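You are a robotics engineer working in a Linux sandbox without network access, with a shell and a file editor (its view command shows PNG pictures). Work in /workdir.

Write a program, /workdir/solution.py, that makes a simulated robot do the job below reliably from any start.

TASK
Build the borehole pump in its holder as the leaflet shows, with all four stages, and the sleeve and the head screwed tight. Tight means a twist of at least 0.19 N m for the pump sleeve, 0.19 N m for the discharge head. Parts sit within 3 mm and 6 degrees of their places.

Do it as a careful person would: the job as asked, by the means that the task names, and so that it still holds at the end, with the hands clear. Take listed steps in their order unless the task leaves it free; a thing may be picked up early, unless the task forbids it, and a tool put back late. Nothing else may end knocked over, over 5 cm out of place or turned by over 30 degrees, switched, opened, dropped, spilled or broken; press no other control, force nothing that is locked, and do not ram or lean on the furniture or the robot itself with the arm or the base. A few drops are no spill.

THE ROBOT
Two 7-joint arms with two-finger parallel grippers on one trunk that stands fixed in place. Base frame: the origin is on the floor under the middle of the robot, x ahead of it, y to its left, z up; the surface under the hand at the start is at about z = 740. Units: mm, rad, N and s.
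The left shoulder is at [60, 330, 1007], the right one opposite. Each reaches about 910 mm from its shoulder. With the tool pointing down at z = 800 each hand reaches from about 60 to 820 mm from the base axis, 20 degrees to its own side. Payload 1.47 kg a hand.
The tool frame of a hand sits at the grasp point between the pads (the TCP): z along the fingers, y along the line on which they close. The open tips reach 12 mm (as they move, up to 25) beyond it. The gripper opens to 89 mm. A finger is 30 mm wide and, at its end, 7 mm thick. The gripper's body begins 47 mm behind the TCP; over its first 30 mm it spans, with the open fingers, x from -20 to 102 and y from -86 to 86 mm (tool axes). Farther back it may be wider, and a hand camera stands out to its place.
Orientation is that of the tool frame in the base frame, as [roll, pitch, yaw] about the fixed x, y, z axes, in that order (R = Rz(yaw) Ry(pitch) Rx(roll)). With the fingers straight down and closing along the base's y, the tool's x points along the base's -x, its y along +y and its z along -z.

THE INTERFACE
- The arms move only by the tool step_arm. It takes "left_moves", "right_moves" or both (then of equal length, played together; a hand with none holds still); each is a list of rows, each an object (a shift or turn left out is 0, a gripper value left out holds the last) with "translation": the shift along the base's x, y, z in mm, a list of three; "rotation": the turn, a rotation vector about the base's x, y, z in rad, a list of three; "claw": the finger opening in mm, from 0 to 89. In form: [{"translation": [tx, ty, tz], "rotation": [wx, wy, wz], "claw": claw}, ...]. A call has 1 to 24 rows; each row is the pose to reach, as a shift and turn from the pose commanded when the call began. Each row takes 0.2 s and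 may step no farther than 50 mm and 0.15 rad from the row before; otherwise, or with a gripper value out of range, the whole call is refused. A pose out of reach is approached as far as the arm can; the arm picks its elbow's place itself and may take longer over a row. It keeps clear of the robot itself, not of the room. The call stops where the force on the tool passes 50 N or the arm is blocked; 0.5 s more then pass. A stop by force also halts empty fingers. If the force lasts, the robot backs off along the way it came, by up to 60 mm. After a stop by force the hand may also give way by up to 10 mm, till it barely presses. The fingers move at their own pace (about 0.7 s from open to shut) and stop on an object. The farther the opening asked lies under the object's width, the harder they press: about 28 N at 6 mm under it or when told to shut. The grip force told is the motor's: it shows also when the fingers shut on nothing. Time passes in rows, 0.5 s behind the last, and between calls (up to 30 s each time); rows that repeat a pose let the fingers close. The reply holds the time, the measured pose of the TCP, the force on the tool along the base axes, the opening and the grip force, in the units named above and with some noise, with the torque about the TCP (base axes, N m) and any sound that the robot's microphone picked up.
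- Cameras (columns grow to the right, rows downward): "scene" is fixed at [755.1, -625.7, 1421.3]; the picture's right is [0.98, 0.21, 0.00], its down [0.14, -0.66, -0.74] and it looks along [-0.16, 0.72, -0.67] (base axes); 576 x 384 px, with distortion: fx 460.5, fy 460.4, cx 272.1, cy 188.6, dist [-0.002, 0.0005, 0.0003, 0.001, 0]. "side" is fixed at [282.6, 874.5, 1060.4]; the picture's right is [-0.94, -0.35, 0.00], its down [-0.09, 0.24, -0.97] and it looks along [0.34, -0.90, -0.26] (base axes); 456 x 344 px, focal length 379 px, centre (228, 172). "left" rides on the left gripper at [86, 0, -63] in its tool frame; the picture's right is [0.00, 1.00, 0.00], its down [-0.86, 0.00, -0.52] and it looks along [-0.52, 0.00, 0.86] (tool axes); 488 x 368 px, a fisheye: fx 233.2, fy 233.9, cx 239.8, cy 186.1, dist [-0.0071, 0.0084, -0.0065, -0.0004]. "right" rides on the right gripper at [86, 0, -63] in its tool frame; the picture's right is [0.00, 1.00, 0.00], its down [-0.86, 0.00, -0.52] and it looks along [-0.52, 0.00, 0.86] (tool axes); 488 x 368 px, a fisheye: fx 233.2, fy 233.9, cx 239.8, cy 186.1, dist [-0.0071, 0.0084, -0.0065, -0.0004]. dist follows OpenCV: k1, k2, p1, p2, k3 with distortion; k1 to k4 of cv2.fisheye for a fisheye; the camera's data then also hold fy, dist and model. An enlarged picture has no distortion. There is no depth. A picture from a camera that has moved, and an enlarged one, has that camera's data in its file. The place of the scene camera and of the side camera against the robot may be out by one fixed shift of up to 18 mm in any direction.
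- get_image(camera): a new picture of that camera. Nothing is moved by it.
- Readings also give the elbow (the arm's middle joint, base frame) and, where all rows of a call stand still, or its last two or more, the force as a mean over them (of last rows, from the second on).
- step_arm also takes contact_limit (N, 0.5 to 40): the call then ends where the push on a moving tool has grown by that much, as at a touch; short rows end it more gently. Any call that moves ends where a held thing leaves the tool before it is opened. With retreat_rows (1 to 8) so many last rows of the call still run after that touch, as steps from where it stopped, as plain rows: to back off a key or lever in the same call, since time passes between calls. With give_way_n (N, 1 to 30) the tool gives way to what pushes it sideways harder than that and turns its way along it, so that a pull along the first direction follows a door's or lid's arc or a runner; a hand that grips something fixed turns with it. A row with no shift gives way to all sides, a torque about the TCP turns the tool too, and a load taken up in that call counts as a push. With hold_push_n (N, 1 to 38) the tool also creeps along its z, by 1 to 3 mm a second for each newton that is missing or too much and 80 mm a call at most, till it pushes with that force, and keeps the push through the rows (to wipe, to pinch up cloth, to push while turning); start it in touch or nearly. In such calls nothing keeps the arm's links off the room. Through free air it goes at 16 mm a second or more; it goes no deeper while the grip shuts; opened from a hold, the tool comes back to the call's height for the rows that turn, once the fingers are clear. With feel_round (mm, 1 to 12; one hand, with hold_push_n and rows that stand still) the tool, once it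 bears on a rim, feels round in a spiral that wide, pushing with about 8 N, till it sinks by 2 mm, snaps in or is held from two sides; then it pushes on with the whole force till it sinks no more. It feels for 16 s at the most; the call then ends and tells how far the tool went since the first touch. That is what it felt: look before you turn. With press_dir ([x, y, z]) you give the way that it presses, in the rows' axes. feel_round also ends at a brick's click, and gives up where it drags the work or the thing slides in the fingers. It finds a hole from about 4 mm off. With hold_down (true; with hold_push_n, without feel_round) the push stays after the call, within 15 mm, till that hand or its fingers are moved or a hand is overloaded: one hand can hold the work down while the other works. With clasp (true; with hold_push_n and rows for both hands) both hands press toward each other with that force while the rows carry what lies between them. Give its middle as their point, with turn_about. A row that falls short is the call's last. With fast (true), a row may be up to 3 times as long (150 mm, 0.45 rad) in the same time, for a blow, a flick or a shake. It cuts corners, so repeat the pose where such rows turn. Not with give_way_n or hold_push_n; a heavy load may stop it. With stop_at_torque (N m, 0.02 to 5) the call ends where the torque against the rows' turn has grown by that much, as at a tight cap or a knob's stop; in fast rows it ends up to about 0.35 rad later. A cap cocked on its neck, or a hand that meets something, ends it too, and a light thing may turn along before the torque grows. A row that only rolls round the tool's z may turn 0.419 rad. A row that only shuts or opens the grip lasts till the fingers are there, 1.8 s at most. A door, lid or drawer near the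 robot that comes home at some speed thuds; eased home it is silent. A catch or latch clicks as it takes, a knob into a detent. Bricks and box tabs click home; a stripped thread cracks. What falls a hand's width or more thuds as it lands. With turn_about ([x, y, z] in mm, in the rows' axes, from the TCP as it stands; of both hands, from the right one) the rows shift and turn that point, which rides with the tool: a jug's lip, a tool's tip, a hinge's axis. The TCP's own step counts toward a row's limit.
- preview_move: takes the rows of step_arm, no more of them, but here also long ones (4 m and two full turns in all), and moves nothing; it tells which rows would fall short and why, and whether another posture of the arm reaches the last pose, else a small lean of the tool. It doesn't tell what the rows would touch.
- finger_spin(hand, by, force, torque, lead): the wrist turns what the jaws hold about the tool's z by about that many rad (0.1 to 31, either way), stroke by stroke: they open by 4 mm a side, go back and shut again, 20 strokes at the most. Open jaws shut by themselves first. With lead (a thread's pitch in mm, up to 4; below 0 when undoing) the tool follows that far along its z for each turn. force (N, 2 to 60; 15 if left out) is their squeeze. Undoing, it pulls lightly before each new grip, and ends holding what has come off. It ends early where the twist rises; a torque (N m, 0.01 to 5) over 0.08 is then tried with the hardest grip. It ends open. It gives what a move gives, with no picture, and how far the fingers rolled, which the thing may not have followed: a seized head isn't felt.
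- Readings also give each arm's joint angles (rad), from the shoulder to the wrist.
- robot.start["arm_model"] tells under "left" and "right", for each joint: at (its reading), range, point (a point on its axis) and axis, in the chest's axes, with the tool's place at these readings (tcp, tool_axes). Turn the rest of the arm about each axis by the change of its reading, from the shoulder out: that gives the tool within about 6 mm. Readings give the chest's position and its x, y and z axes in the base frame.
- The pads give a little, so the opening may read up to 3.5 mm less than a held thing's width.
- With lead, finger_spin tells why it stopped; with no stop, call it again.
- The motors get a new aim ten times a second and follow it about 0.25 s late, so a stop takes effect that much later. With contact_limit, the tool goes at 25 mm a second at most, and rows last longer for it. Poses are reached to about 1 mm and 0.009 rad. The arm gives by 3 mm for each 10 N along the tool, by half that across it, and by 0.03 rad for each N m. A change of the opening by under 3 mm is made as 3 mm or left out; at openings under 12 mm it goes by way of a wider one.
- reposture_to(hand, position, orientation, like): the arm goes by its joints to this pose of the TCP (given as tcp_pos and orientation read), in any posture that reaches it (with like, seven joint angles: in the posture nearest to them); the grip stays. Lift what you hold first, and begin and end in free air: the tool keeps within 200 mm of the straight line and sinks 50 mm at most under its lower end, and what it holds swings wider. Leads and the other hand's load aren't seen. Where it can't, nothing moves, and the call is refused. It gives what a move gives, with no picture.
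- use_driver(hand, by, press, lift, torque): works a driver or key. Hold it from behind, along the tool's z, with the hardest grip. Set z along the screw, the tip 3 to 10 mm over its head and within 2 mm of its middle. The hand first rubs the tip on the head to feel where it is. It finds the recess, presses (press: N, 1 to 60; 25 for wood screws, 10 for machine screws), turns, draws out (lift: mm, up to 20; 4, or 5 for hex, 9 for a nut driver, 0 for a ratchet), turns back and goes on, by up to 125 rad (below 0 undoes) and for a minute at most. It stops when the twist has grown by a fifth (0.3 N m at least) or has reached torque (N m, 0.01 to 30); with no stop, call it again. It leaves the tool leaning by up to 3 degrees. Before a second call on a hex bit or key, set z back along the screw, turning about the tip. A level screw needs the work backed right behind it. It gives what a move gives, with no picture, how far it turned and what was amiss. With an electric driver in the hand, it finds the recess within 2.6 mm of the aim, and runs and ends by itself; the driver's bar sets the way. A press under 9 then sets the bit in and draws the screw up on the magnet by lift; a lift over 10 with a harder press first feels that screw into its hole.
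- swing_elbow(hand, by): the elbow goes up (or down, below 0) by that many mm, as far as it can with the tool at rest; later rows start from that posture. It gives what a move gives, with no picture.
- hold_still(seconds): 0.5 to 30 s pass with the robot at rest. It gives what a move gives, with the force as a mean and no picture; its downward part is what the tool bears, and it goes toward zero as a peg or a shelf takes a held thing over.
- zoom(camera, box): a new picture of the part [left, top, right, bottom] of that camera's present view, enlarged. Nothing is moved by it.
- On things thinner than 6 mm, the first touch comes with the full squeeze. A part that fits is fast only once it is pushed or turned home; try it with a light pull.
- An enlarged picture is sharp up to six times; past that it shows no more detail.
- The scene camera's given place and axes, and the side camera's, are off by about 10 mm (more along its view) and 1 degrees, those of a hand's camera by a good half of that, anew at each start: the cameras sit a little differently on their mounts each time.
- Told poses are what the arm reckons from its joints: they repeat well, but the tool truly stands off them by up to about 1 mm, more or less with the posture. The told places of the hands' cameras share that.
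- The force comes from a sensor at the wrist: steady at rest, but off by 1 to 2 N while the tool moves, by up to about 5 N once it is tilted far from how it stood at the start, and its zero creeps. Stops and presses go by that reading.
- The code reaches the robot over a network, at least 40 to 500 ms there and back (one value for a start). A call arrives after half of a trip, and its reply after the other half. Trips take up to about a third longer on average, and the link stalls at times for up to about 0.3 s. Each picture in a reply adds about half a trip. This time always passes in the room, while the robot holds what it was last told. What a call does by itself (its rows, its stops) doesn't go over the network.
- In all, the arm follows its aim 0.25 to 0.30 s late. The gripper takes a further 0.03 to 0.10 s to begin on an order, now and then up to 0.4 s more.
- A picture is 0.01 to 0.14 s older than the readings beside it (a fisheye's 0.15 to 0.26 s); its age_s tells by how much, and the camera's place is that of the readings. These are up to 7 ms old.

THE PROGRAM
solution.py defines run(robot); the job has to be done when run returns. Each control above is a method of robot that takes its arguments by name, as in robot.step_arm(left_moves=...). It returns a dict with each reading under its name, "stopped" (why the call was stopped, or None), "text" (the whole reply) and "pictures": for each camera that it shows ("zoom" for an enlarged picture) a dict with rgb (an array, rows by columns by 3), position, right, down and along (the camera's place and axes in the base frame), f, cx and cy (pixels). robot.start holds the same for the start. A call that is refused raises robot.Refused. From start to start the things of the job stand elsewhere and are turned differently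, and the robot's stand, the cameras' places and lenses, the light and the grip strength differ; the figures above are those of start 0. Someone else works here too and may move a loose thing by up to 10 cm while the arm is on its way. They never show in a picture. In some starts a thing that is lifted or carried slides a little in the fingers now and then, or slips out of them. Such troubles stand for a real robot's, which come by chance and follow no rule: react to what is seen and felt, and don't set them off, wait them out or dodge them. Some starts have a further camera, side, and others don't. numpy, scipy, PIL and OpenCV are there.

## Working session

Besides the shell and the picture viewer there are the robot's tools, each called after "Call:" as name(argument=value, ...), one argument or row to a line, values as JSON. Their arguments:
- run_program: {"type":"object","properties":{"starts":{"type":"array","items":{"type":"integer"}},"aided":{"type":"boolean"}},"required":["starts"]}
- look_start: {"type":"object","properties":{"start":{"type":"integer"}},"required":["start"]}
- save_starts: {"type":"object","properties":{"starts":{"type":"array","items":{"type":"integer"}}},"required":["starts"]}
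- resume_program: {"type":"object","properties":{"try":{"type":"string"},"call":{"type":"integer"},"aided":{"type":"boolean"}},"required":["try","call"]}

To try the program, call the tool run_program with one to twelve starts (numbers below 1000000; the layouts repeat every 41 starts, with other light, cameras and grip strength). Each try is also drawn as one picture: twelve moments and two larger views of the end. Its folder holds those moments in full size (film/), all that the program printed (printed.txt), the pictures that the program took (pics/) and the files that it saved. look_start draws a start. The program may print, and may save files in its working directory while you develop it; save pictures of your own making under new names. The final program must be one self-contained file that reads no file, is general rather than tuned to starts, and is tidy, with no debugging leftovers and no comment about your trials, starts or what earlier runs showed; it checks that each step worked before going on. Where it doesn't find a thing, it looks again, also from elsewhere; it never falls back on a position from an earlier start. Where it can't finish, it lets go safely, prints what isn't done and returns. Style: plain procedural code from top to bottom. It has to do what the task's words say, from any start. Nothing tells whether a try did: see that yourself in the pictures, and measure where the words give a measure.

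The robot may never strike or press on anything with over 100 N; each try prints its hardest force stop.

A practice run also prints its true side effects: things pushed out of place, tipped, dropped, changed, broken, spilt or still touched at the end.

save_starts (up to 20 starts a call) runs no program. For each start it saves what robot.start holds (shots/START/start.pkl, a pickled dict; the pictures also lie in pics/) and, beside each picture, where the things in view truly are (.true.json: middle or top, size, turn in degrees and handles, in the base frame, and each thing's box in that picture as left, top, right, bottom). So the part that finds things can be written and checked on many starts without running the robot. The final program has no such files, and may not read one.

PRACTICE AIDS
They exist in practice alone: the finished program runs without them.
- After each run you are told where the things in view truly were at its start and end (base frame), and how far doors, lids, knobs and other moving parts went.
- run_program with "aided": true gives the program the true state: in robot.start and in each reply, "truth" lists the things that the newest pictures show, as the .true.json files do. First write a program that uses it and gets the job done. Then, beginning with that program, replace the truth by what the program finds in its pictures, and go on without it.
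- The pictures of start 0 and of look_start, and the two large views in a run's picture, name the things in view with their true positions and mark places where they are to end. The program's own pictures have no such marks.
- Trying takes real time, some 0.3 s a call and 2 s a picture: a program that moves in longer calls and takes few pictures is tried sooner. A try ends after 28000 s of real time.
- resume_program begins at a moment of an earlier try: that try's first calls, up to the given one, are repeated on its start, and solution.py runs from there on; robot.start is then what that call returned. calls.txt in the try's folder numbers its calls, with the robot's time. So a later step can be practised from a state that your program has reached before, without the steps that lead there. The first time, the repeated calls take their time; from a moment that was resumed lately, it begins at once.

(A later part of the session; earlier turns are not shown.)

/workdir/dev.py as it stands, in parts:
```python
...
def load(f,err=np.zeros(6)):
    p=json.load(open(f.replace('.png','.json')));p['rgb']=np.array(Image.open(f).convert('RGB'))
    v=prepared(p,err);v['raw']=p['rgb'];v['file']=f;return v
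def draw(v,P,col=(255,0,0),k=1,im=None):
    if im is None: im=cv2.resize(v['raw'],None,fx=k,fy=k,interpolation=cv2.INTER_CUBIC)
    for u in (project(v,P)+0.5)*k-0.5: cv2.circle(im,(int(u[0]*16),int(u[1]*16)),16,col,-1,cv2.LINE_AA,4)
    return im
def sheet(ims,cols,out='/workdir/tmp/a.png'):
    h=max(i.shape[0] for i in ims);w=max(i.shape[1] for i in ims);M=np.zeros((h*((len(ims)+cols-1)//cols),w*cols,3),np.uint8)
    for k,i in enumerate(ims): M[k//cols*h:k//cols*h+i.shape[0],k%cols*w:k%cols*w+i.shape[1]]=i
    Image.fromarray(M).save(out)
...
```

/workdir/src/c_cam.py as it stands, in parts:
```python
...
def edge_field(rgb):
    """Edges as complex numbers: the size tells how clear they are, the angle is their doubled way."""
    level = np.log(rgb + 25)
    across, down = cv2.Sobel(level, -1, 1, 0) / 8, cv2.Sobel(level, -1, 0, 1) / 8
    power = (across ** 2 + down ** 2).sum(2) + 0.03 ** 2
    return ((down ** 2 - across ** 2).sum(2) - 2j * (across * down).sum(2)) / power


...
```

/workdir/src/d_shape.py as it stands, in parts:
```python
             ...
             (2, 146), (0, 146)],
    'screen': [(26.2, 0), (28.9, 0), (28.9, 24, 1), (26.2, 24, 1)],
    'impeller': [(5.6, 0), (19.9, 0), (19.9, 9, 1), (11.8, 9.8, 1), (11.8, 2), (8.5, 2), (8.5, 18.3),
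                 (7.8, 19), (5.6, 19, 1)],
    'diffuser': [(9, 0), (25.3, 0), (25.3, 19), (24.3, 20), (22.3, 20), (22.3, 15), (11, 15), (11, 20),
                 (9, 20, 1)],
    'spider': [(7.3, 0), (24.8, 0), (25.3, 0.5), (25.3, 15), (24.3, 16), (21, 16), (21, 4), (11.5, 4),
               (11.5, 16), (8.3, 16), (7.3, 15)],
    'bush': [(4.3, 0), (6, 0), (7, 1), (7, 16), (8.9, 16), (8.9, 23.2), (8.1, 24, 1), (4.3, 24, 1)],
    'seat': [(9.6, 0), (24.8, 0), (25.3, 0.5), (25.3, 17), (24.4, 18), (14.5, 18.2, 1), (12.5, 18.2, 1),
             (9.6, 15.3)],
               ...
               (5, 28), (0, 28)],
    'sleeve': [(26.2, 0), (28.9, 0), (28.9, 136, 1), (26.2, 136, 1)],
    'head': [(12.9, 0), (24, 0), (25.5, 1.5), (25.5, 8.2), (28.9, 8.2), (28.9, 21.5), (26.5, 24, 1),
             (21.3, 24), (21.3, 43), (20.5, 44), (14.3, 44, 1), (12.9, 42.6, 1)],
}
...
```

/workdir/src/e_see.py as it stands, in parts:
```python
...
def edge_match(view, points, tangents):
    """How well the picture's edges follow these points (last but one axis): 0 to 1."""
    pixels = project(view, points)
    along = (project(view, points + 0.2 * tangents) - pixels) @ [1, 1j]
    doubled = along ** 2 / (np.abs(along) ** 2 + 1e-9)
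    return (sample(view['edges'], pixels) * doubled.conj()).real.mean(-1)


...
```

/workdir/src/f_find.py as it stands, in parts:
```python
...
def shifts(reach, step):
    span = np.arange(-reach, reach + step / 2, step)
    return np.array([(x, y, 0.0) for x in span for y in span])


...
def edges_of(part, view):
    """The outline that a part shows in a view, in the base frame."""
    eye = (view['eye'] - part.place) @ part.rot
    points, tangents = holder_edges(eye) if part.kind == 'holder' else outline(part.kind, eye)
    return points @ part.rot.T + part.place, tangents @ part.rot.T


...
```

Call:
run_program(
  starts=[129,130],
  aided=true,
)

```text
start 129: the program crashed; ended at 574 s after 303 calls; force stops 0; side effects: bh diffuser3 is still touched; picture: runs/035_start129/film.png
truly, at the start (base frame, mm): inlet body middle [467.0, 274.0, 813.0], turned 158.0 degrees; inlet screen middle [419.0, 171.0, 752.0], turned 151.0 degrees; stage impeller middle [644.0, 352.0, 749.0], turned -152.0 degrees; stage diffuser middle [464.0, -137.0, 750.0], turned 63.0 degrees; stage impeller middle [520.0, 461.0, 749.0], turned -80.0 degrees; stage diffuser middle [500.0, -43.0, 750.0], turned 46.0 degrees; stage impeller middle [367.0, 82.0, 749.0], turned 163.0 degrees; stage diffuser middle [456.0, -247.0, 750.0], turned -143.0 degrees; stage impeller middle [652.0, 126.0, 749.0], turned 64.0 degrees; stage diffuser middle [542.0, -198.0, 750.0], turned -98.0 degrees; bearing spider middle [612.0, 249.0, 748.0], turned 117.0 degrees; flanged shaft bush middle [543.0, 286.0, 752.0], turned -10.0 degrees; valve seat middle [628.0, -272.0, 749.0], turned 91.0 degrees; valve poppet middle [405.0, -57.0, 754.0], turned -18.0 degrees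; pump sleeve middle [663.0, 14.0, 769.0], turned 124.0 degrees; discharge head middle [791.0, -85.0, 762.0], turned 140.0 degrees
truly, at the end (base frame, mm): inlet body middle [590.0, 293.0, 761.0], turned 101.0 degrees; inlet screen middle [740.0, 242.0, 769.0], turned 174.0 degrees; stage impeller middle [507.0, -86.0, 749.0], turned -64.0 degrees; stage diffuser middle [464.0, -137.0, 750.0], turned 63.0 degrees; stage impeller middle [546.0, 309.0, 749.0], turned -12.0 degrees; stage diffuser middle [472.0, 28.0, 750.0], turned 47.0 degrees; stage impeller middle [594.0, -321.0, 749.0], turned 71.0 degrees; stage diffuser middle [361.0, -210.0, 750.0], turned -144.0 degrees; stage impeller middle [652.0, 126.0, 749.0], turned 64.0 degrees; stage diffuser middle [333.0, 315.0, 913.0], turned -99.0 degrees; bearing spider middle [624.0, 689.0, 748.0], turned -51.0 degrees; flanged shaft bush middle [564.0, 214.0, 752.0], turned 9.0 degrees; valve seat middle [628.0, -272.0, 749.0], turned 91.0 degrees; valve poppet middle [405.0, -57.0, 754.0], turned -18.0 degrees; pump sleeve middle [663.0, 14.0, 769.0], turned 124.0 degrees; discharge head middle [421.0, 210.0, 762.0], turned -85.0 degrees
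Traceback (most recent call last):
  File "solution.py", line 1324, in run
    travel(hand, spot + 225 * UP - 3 * speed, rot)
    ~~~~~~^^^^^^^^^^^^^^^^^^^^^^^^^^^^^^^^^^^^^^^^
  File "solution.py", line 183, in travel
    raise Trouble(f'the {hand} hand does not reach its aim')
<run_path>.Trouble: the right hand does not reach its aim

During handling of the above exception, another exception occurred:

Traceback (most recent call last):
  File "solution.py", line 1343, in run
    set_aside()
    ~~~~~~~~~^^
  File "solution.py", line 964, in set_aside
    travel(hand, *tool_for(place + 70 * UP, rot))
    ~~~~~~^^^^^^^^^^^^^^^^^^^^^^^^^^^^^^^^^^^^^^^
  File "solution.py", line 183, in travel
    raise Trouble(f'the {hand} hand does not reach its aim')
<run_path>.Trouble: the right hand does not reach its aim

start 130: the program ran to its end; ended at 846 s after 380 calls; force stops 0; side effects: none; picture: runs/035_start130/film.png
truly, at the start (base frame, mm): inlet body middle [595.0, 365.0, 813.0], turned 167.0 degrees; inlet screen middle [552.0, 86.0, 752.0], turned 63.0 degrees; stage impeller middle [489.0, -6.0, 749.0], turned 40.0 degrees; stage diffuser middle [733.0, -50.0, 750.0], turned 179.0 degrees; stage impeller middle [611.0, 254.0, 749.0], turned 91.0 degrees; stage diffuser middle [645.0, -146.0, 750.0], turned 178.0 degrees; stage impeller middle [384.0, 173.0, 749.0], turned -30.0 degrees; stage diffuser middle [686.0, 109.0, 750.0], turned -58.0 degrees; stage impeller middle [474.0, 178.0, 749.0], turned -27.0 degrees; stage diffuser middle [802.0, -200.0, 750.0], turned 132.0 degrees; bearing spider middle [469.0, 330.0, 748.0], turned -139.0 degrees; flanged shaft bush middle [394.0, 43.0, 752.0], turned 123.0 degrees;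 valve seat middle [726.0, -371.0, 749.0], turned 169.0 degrees; valve poppet middle [465.0, -393.0, 754.0], turned -82.0 degrees; pump sleeve middle [487.0, -236.0, 769.0], turned -84.0 degrees; discharge head middle [626.0, -241.0, 762.0], turned 76.0 degrees
truly, at the end (base frame, mm): inlet body middle [405.0, 408.0, 761.0], turned 107.0 degrees; inlet screen middle [528.0, 253.0, 752.0], turned 146.0 degrees; stage impeller middle [624.0, 94.0, 749.0], turned 53.0 degrees; stage diffuser middle [464.0, -1.0, 750.0], turned -140.0 degrees; stage impeller middle [451.0, 305.0, 765.0], turned -155.0 degrees; stage diffuser middle [644.0, -159.0, 750.0], turned -117.0 degrees; stage impeller middle [446.0, -176.0, 749.0], turned -60.0 degrees; stage diffuser middle [426.0, 219.0, 750.0], turned -124.0 degrees; stage impeller middle [611.0, 225.0, 749.0], turned 37.0 degrees; stage diffuser middle [541.0, -329.0, 750.0], turned -140.0 degrees; bearing spider middle [471.0, 296.0, 748.0], turned -46.0 degrees; flanged shaft bush middle [591.0, 182.0, 752.0], turned -90.0 degrees; valve seat middle [661.0, -330.0, 749.0], turned -145.0 degrees; valve poppet middle [317.0, -4.0, 755.0], turned 9.0 degrees; pump sleeve middle [487.0, -236.0, 769.0], turned -84.0 degrees; discharge head middle [360.0, -89.0, 762.0], turned -60.0 degrees
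```

```bash
cd /workdir && grep -h "DROP\|TROUBLE\|REFUSED" runs/035*/notes.txt | cut -c1-200; grep -c swing runs/035*/notes.txt; grep swing runs/035_start130/notes.txt | head -20 | tr '\n' ';'; tail -12 runs/035_start129/trace.txt | cut -c1-420; ls runs/035_start130; python3 - <<'E'
from dev import *
ims=[]
for f in sorted(glob.glob('runs/035_start130/under_*.pkl')):
    v=pickle.load(open(f,'rb'));ims.append(cv2.resize(v['rgb'],(400,400)));print(f)
sheet(ims,5)
E
```

```text
117 DROP bush 20.0 [(array([ 5.94,  4.  , 12.  ]), 0)]
136 TROUBLE the diffuser was not gripped
181 DROP impeller 20.0 [(array([  47.53, -111.  ,    9.  ]), 0)]
228 DROP body 40.0 [(array([112.07,  60.  ,  21.  ]), 97)]
272 DROP impeller 40.0 [(array([ 9.4, 19. ,  9. ]), 0)]
290 REFUSED reposture_to right [480.0, -40.0, 1010.0] it found no way there; nothing moved
326 DROP screen 20.0 [(array([179.27,  74.  ,  29.  ]), 90)]
359 REFUSED reposture_to right [480.0, -40.0, 1010.0] it found no way there; nothing moved
378 REFUSED reposture_to right [505.48348103681434, 230.58947463709285, 972.8752983022781] it found no way there; nothing moved
386 TROUBLE the right hand does not reach its aim
386 REFUSED reposture_to right [422.0158007052771, 206.51760723658356, 972.8] it found no way there; nothing moved
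386 REFUSED reposture_to right [477.93022210586366, 236.2468144331707, 978.6654138233755] it found no way there; nothing moved
432 DROP impeller 20.0 [(array([-5.89, -2.  ,  9.  ]), 0)]
463 REFUSED reposture_to right [458.5834354844928, 185.98000000000002, 972.4499267173937] it found no way there; nothing moved
471 TROUBLE the right hand does not reach its aim
532 DROP spider 40.0 [(array([ 62.09, 395.  ,   8.  ]), 180)]
569 TROUBLE the right hand does not reach its aim
143 DROP spider 40.0 [(array([-5.47, -2.  ,  8.  ]), 0)]
162 REFUSED reposture_to right [480.0, -40.0, 1010.0] it found no way there; nothing moved
184 REFUSED reposture_to right [446.7600448212811, 194.17599999999993, 972.9133780979372] it found no way there; nothing moved
192 TROUBLE the right hand does not reach its aim
259 DROP impeller 0.0 [(array([-0.27,  1.  , 25.  ]), 0)]
313 DROP diffuser 40.0 [(array([-42.24, -75.  ,  10.  ]), 180)]
367 DROP impeller 40.0 [(array([-4.31, 13.  ,  9.  ]), 0)]
398 DROP impeller 0.0 [(array([  53.98, -137.  ,    9.  ]), 0)]
448 DROP body 0.0 [(array([-163.09,   93.  ,   21.  ]), 97)]
502 DROP diffuser 20.0 [(array([ 28.76, -33.  ,  10.  ]), 0)]
557 DROP bush 40.0 [(array([ 0.07, 14.  , 12.  ]), 0)]
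585 DROP impeller 20.0 [(array([-162.71,   74.  ,   25.  ]), 0), (array([-2.71, -6.  ,  9.  ]), 0)]
604 REFUSED reposture_to right [480.0, -40.0, 1010.0] it found no way there; nothing moved
644 DROP poppet 20.0 [(array([-299.48,  -46.  ,   15.  ]), 48)]
695 DROP diffuser 0.0 [(array([-10.67, -22.  ,  10.  ]), 0)]
713 REFUSED reposture_to right [480.0, -40.0, 1010.0] it found no way there; nothing moved
741 TROUBLE the right hand does not reach its aim
775 TROUBLE the right hand does not reach its aim
845 DROP screen 40.0 [(array([-5.11,  1.  , 12.  ]), 0)]
runs/035_start129/notes.txt:0
runs/035_start130/notes.txt:0
285 550.9 repo l [339.5, 459.9, 1037.0] [3.141, 0.0, 0.002] 88.8 [0.2, -0.6, 1.4] [-0.407, -0.588, -0.023, 2.37, -0.012, 1.36, -0.421] []
286 554.0 repo r [543.7, -200.7, 960.9] [-3.141, 0.0, -0.523] 60.0 [0.2, 0.1, 0.0] [0.141, 0.11, 0.126, 1.929, -0.016, 1.105, 0.796] []
287 555.5 step r [543.9, -199.7, 852.4] [-3.141, 0.0, -0.523] 64.1 [0.5, -0.1, 0.0] [0.15, 0.25, 0.119, 2.079, -0.04, 0.815, 0.817] ["right joints allow a turn about the tool's z of: [2.269, -4.014]"]
289 557.8 step r [541.7, -198.2, 817.7] [-3.141, 0.0, -0.523] 64.1 [0.6, -0.1, 0.1] [0.157, 0.311, 0.115, 2.11, -0.052, 0.724, 0.829] ["right joints allow a turn about the tool's z of: [2.967, -4.538]"]
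290 560.7 step r [540.9, -197.9, 772.5] [-3.141, 0.0, -0.523] 64.1 [0.2, -0.2, -0.1] [0.166, 0.405, 0.103, 2.129, -0.072, 0.611, 0.843] ["right joints allow a turn about the tool's z of: [2.967, -4.538]"]
291 562.5 step r [540.8, -197.9, 772.4] [3.14, 0.0, -0.523] 48.7 [0.4, -0.1, -0.2] [0.166, 0.405, 0.103, 2.129, -0.072, 0.611, 0.843] ["right joints allow a turn about the tool's z of: [2.967, -4.538]"]
292 563.8 step r [540.3, -197.8, 833.0] [-3.141, 0.0, -0.523] 48.7 [0.5, -0.1, -0.2] [0.159, 0.278, 0.113, 2.105, -0.045, 0.761, 0.826] ["right joints allow a turn about the tool's z of: [2.269, -4.538]"]
293 565.6 step r [540.7, -197.9, 972.0] [-3.141, 0.0, -0.523] 48.7 [0.4, 0.1, -0.3] [0.154, 0.094, 0.119, 1.915, -0.012, 1.134, 0.801] ["right joints allow a turn about the tool's z of: [2.269, -3.84]"]
294 568.4 repo r [529.7, 136.8, 972.2] [3.142, 0.0, 0.0] 48.7 [0.2, -0.3, -0.1] [0.777, 0.742, 0.012, 0.963, -0.009, 1.438, 0.785] []
295 569.8 step r [549.7, 156.9, 968.3] [3.142, -0.002, 0.002] 48.7 [0.5, -0.1, -0.1] [0.78, 1.037, 0.01, 0.456, -0.009, 1.648, 0.784] ['right hand out of reach, approached as far as the arm can: row 2 (row 2: the arm is stretched; short by 30.0 mm and 0.0 rad)', "right joints allow a turn about the tool's z of: [2.269, -3.84]"]
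296 572.1 repo r [310.4, 262.4, 972.5] [3.142, -0.003, -0.522] 48.7 [0.4, -0.3, 0.0] [1.189, 0.635, -0.028, 1.136, 0.014, 1.37, 1.686] []
297 574.3 step r [332.7, 315.2, 935.6] [3.142, 0.004, -0.522] 48.7 [0.2, -0.1, 0.1] [1.175, 1.08, -0.021, 0.471, 0.021, 1.588, 1.688] ['right hand out of reach, approached as far as the arm can: row 3 (row 3: the arm is stretched; short by 36.0 mm and 0.0 rad)', "right joints allow a turn about the tool's z of: [1.396, -4.887]"]
calls.txt
drop_0_top.pkl
drop_10_top.pkl
drop_11_side0.pkl
drop_11_side1.pkl
drop_11_top.pkl
drop_12_top.pkl
drop_15_top.pkl
drop_2_top.pkl
drop_3_side0.pkl
drop_3_side1.pkl
drop_3_top.pkl
drop_4_top.pkl
drop_5_top.pkl
drop_6_side0.pkl
drop_6_side1.pkl
drop_6_top.pkl
drop_7_top.pkl
drop_9_top.pkl
film
film.png
notes.txt
pics
printed.txt
solution.py
trace.txt
under_body.pkl
under_bush.pkl
under_diffuser.pkl
under_head.pkl
under_impeller.pkl
under_poppet.pkl
under_screen.pkl
under_seat.pkl
under_spider.pkl
runs/035_start130/under_body.pkl
runs/035_start130/under_bush.pkl
runs/035_start130/under_diffuser.pkl
runs/035_start130/under_head.pkl
runs/035_start130/under_impeller.pkl
runs/035_start130/under_poppet.pkl
runs/035_start130/under_screen.pkl
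runs/035_start130/under_seat.pkl
runs/035_start130/under_spider.pkl
```

View /workdir/tmp/a.png

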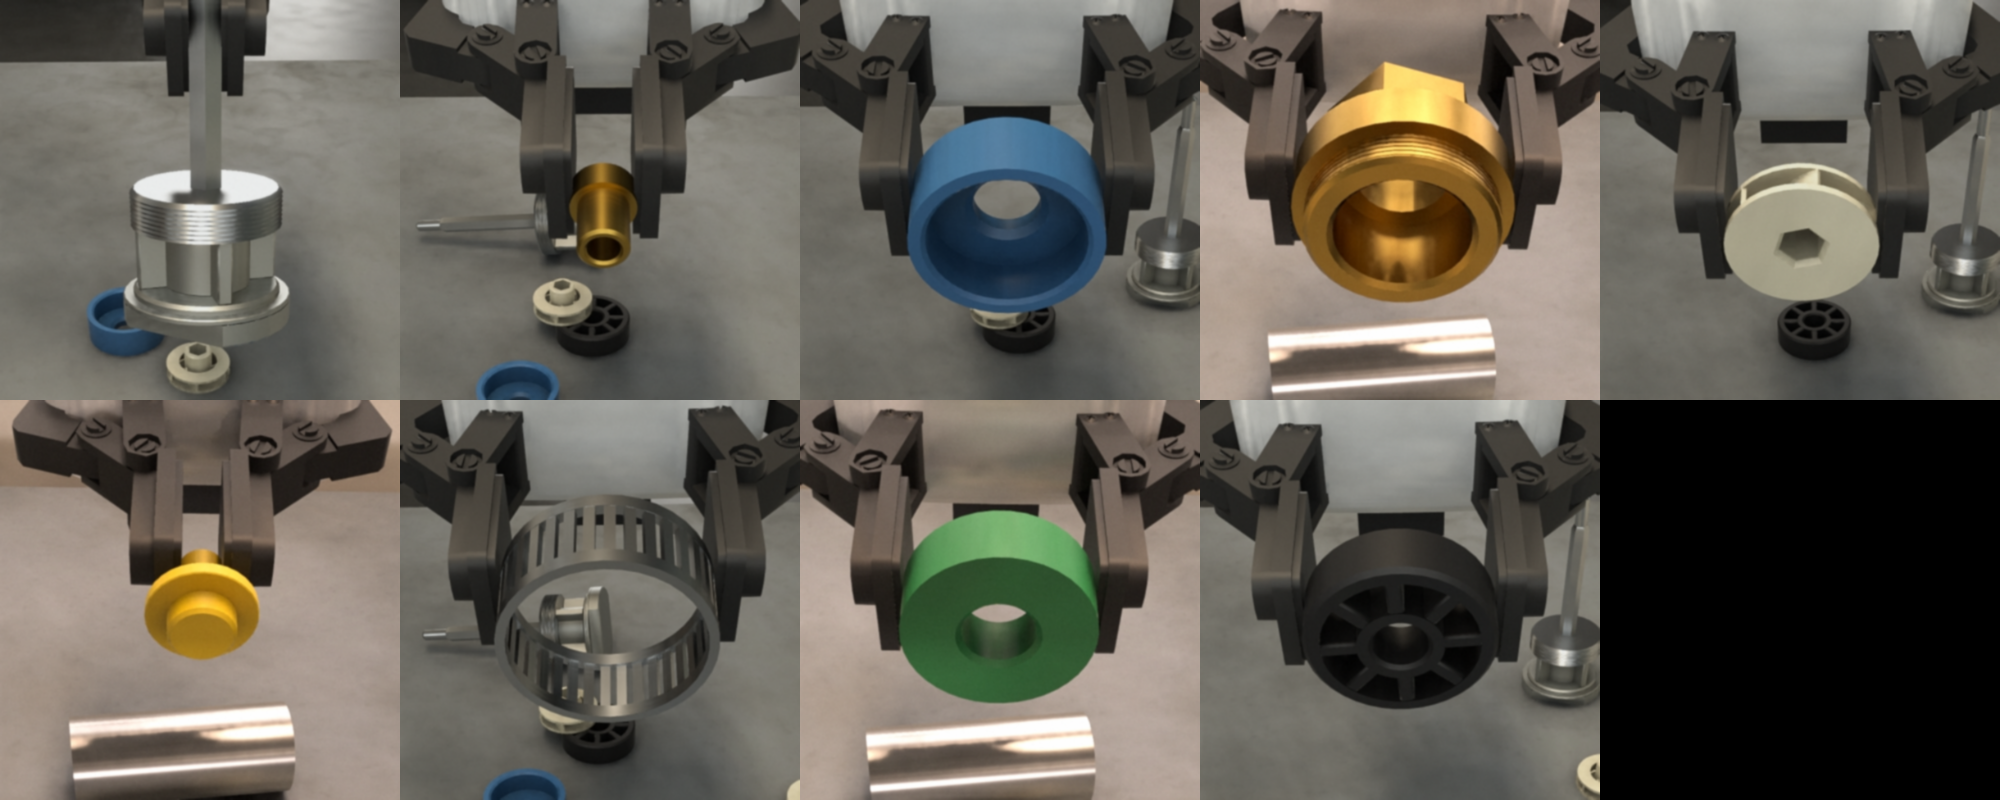

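```bash
cd /workdir && cat >> dev.py <<'E'
def unshot(f):
    v=pickle.load(open(f,'rb'));v['raw']=v['rgb'];v['rgb']=np.float32(v['rgb']);v['edges']=edge_field(v['rgb']);v['free']=np.ones(v['rgb'].shape[:2],np.float32);return v
E
python3 - <<'E'
from dev import *
ims=[]
for f in sorted(glob.glob('runs/035*/drop_*_side0.pkl')):
    v=unshot(f);print(f,v['new'])
    for k in ('top','side0','side1'):
        g=f.replace('side0',k)
        if os.path.exists(g): ims.append(cv2.resize(unshot(g)['raw'],(300,300)))
        else: ims.append(np.zeros((300,300,3),np.uint8))
sheet(ims,6)
E
```

```text
runs/035_start129/drop_10_side0.pkl [{'name': 'bearing spider', 'centre': [624.0, 689.0, 748.0], 'size': [51.0, 48.0, 16.0], 'yaw': -51.0, 'tilt': 180, 'foot_top_z': [740.0, 756.0], 'kind': 'spider'}]
runs/035_start129/drop_3_side0.pkl [{'name': 'inlet body', 'centre': [590.0, 291.0, 761.0], 'size': [58.0, 58.0, 146.0], 'yaw': 99.0, 'tilt': 97, 'foot_top_z': [717.0, 805.0], 'kind': 'body'}]
runs/035_start129/drop_5_side0.pkl [{'name': 'inlet screen', 'centre': [740.0, 242.0, 769.0], 'size': [58.0, 58.0, 24.0], 'yaw': 174.0, 'tilt': 90, 'foot_top_z': [734.0, 804.0], 'kind': 'screen'}]
runs/035_start130/drop_11_side0.pkl [{'name': 'valve poppet', 'centre': [317.0, -4.0, 755.0], 'size': [30.0, 30.0, 28.0], 'yaw': 9.0, 'tilt': 48, 'foot_top_z': [732.0, 778.0], 'kind': 'poppet'}]
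runs/035_start130/drop_3_side0.pkl [{'name': 'stage diffuser', 'centre': [426.0, 219.0, 750.0], 'size': [51.0, 48.0, 20.0], 'yaw': -124.0, 'tilt': 180, 'foot_top_z': [740.0, 760.0], 'kind': 'diffuser'}]
runs/035_start130/drop_6_side0.pkl [{'name': 'inlet body', 'centre': [405.0, 408.0, 761.0], 'size': [58.0, 58.0, 146.0], 'yaw': 107.0, 'tilt': 97, 'foot_top_z': [717.0, 805.0], 'kind': 'body'}]
```

View /workdir/tmp/a.png

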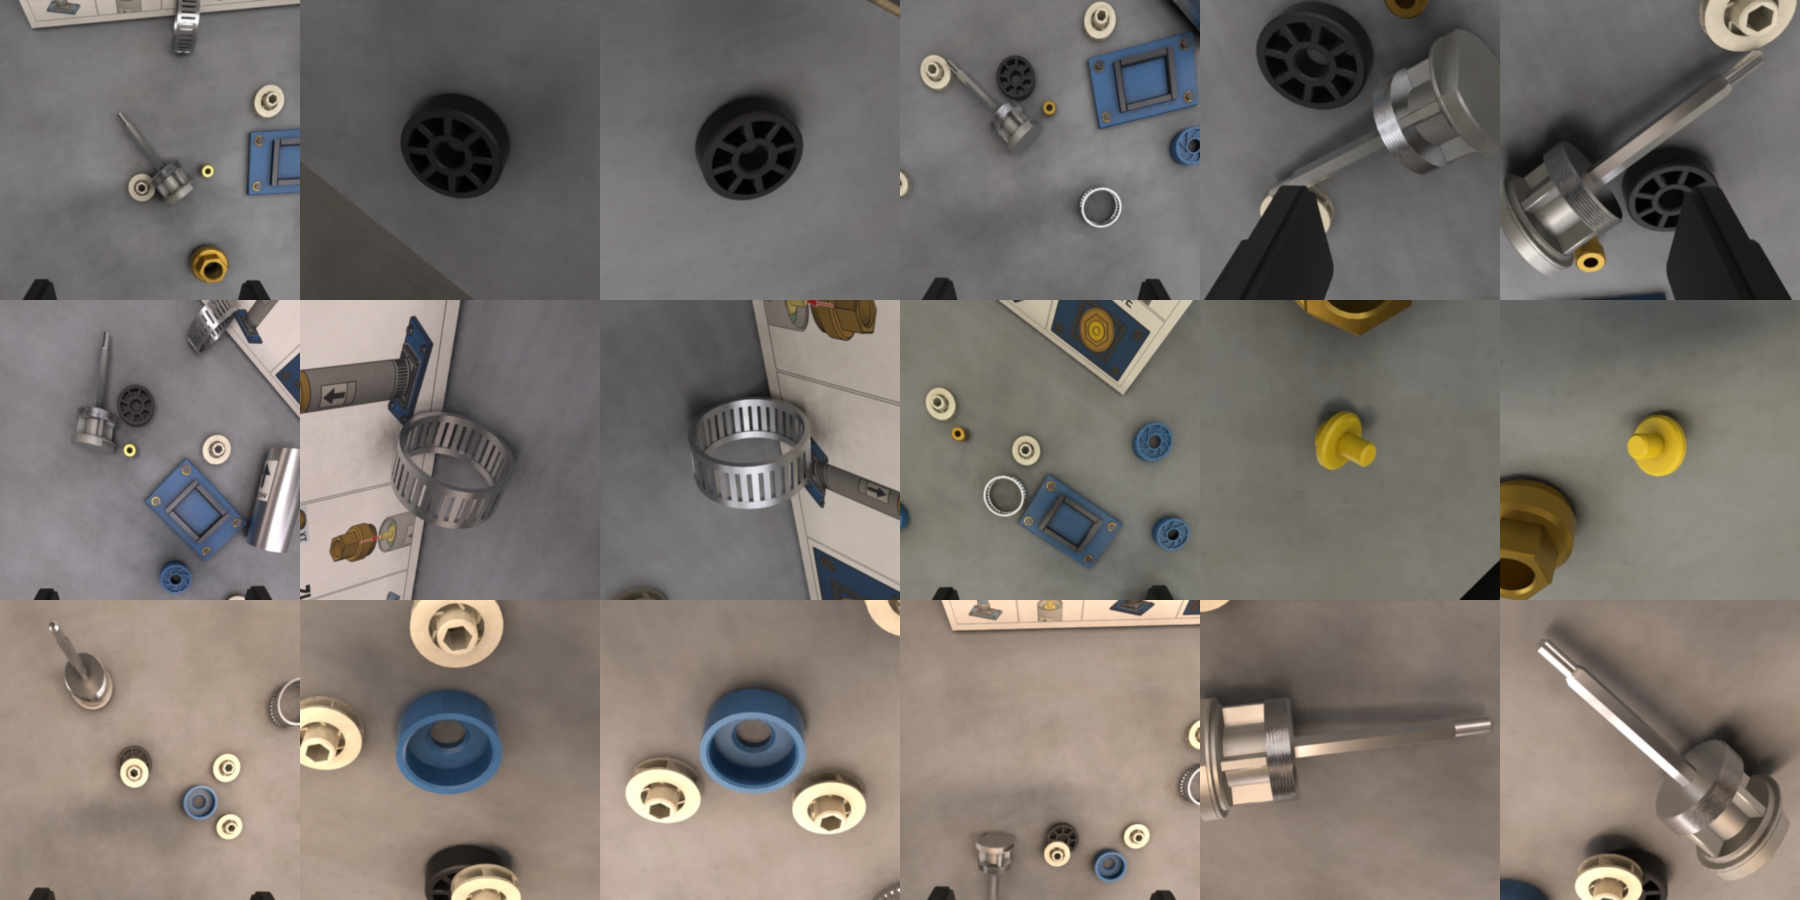

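```bash
cd /workdir && python3 - <<'E'
def sub(f,a,b,n=1):
    s=open(f).read();assert s.count(a)==n,(f,a,s.count(a));open(f,'w').write(s.replace(a,b))
f='src/d_shape.py'
sub(f,"'screen': [(26.2, 0), (28.9, 0),","'screen': [(26.2, 0, 1), (28.9, 0, 1),")
sub(f,"'impeller': [(5.6, 0), (19.9, 0), (19.9, 9, 1)","'impeller': [(5.6, 0, 1), (19.9, 0, 1), (19.9, 9, 1)")
sub(f,"""'diffuser': [(9, 0), (25.3, 0), (25.3, 19), (24.3, 20), (22.3, 20), (22.3, 15), (11, 15), (11, 20),
                 (9, 20, 1)],""","""'diffuser': [(21, 0, 1), (24.3, 0), (25.3, 1), (25.3, 19), (24.3, 20), (22.3, 20), (22.3, 15), (11, 15),
                 (11, 20), (9, 20, 1), (9, 12, 1), (21, 12)],""")
sub(f,"""'spider': [(7.3, 0), (24.8, 0), (25.3, 0.5), (25.3, 15), (24.3, 16), (21, 16), (21, 4), (11.5, 4),
               (11.5, 16), (8.3, 16), (7.3, 15)],""","""'spider': [(7.3, 1), (8.3, 0), (11.5, 0), (11.5, 6), (21, 6), (21, 0), (24.3, 0), (25.3, 1), (25.3, 15),
               (24.3, 16), (21, 16), (21, 10), (11.5, 10), (11.5, 16), (8.3, 16), (7.3, 15)],""")
sub(f,"'bush': [(4.3, 0), (6, 0),","'bush': [(4.3, 0, 1), (6, 0),")
sub(f,"'seat': [(9.6, 0), (24.8, 0),","'seat': [(9.6, 1.5), (11, 0, 1), (24.8, 0, 1),")
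sub(f,"'sleeve': [(26.2, 0), (28.9, 0),","'sleeve': [(26.2, 0, 1), (28.9, 0, 1),")
sub(f,"'head': [(12.9, 0), (24, 0),","'head': [(18, 0, 1), (24, 0),")
sub(f,"(12.9, 42.6, 1)],","(12.9, 42.6, 1), (12.9, 22), (18, 22)],")
E
cat > t19.py <<'E'
from dev import *
ims=[]
for k in ('diffuser','head','seat','impeller','spider','bush'):
    v=unshot(f'runs/035_start130/under_{k}.pkl');p=v['part'];P,T=edges_of(p,v)
    off=np.array([v['axes']@s for s in shifts(8,0.25)]);o=off[edge_match(v,P+off[:,None],T).argmax()];p.place=p.place+o
    im=draw(v,P+o,k=1.5);h=im.shape[0];ims.append(im[h//2-230:h//2+270,h//2-250:h//2+250]);print(k,o,edge_match(v,P+o,T),im.shape)
sheet(ims,3)
E
python3 t19.py
```

```text
diffuser [ 0.98 -2.09 -2.16] 0.5480411127852766 (732, 732, 3)
head [ 0.03 -1.21  1.26] 0.5259317486338064 (732, 732, 3)
seat [ 0.77 -0.86  0.89] 0.5915574924988305 (732, 732, 3)
impeller [ 0.24 -1.91 -1.98] 0.8107600463842801 (732, 732, 3)
spider [ 0.71 -1.93 -1.97] 0.804109697180878 (732, 732, 3)
bush [ 0.74 -1.75 -1.79] 0.7181377050227737 (732, 732, 3)
```

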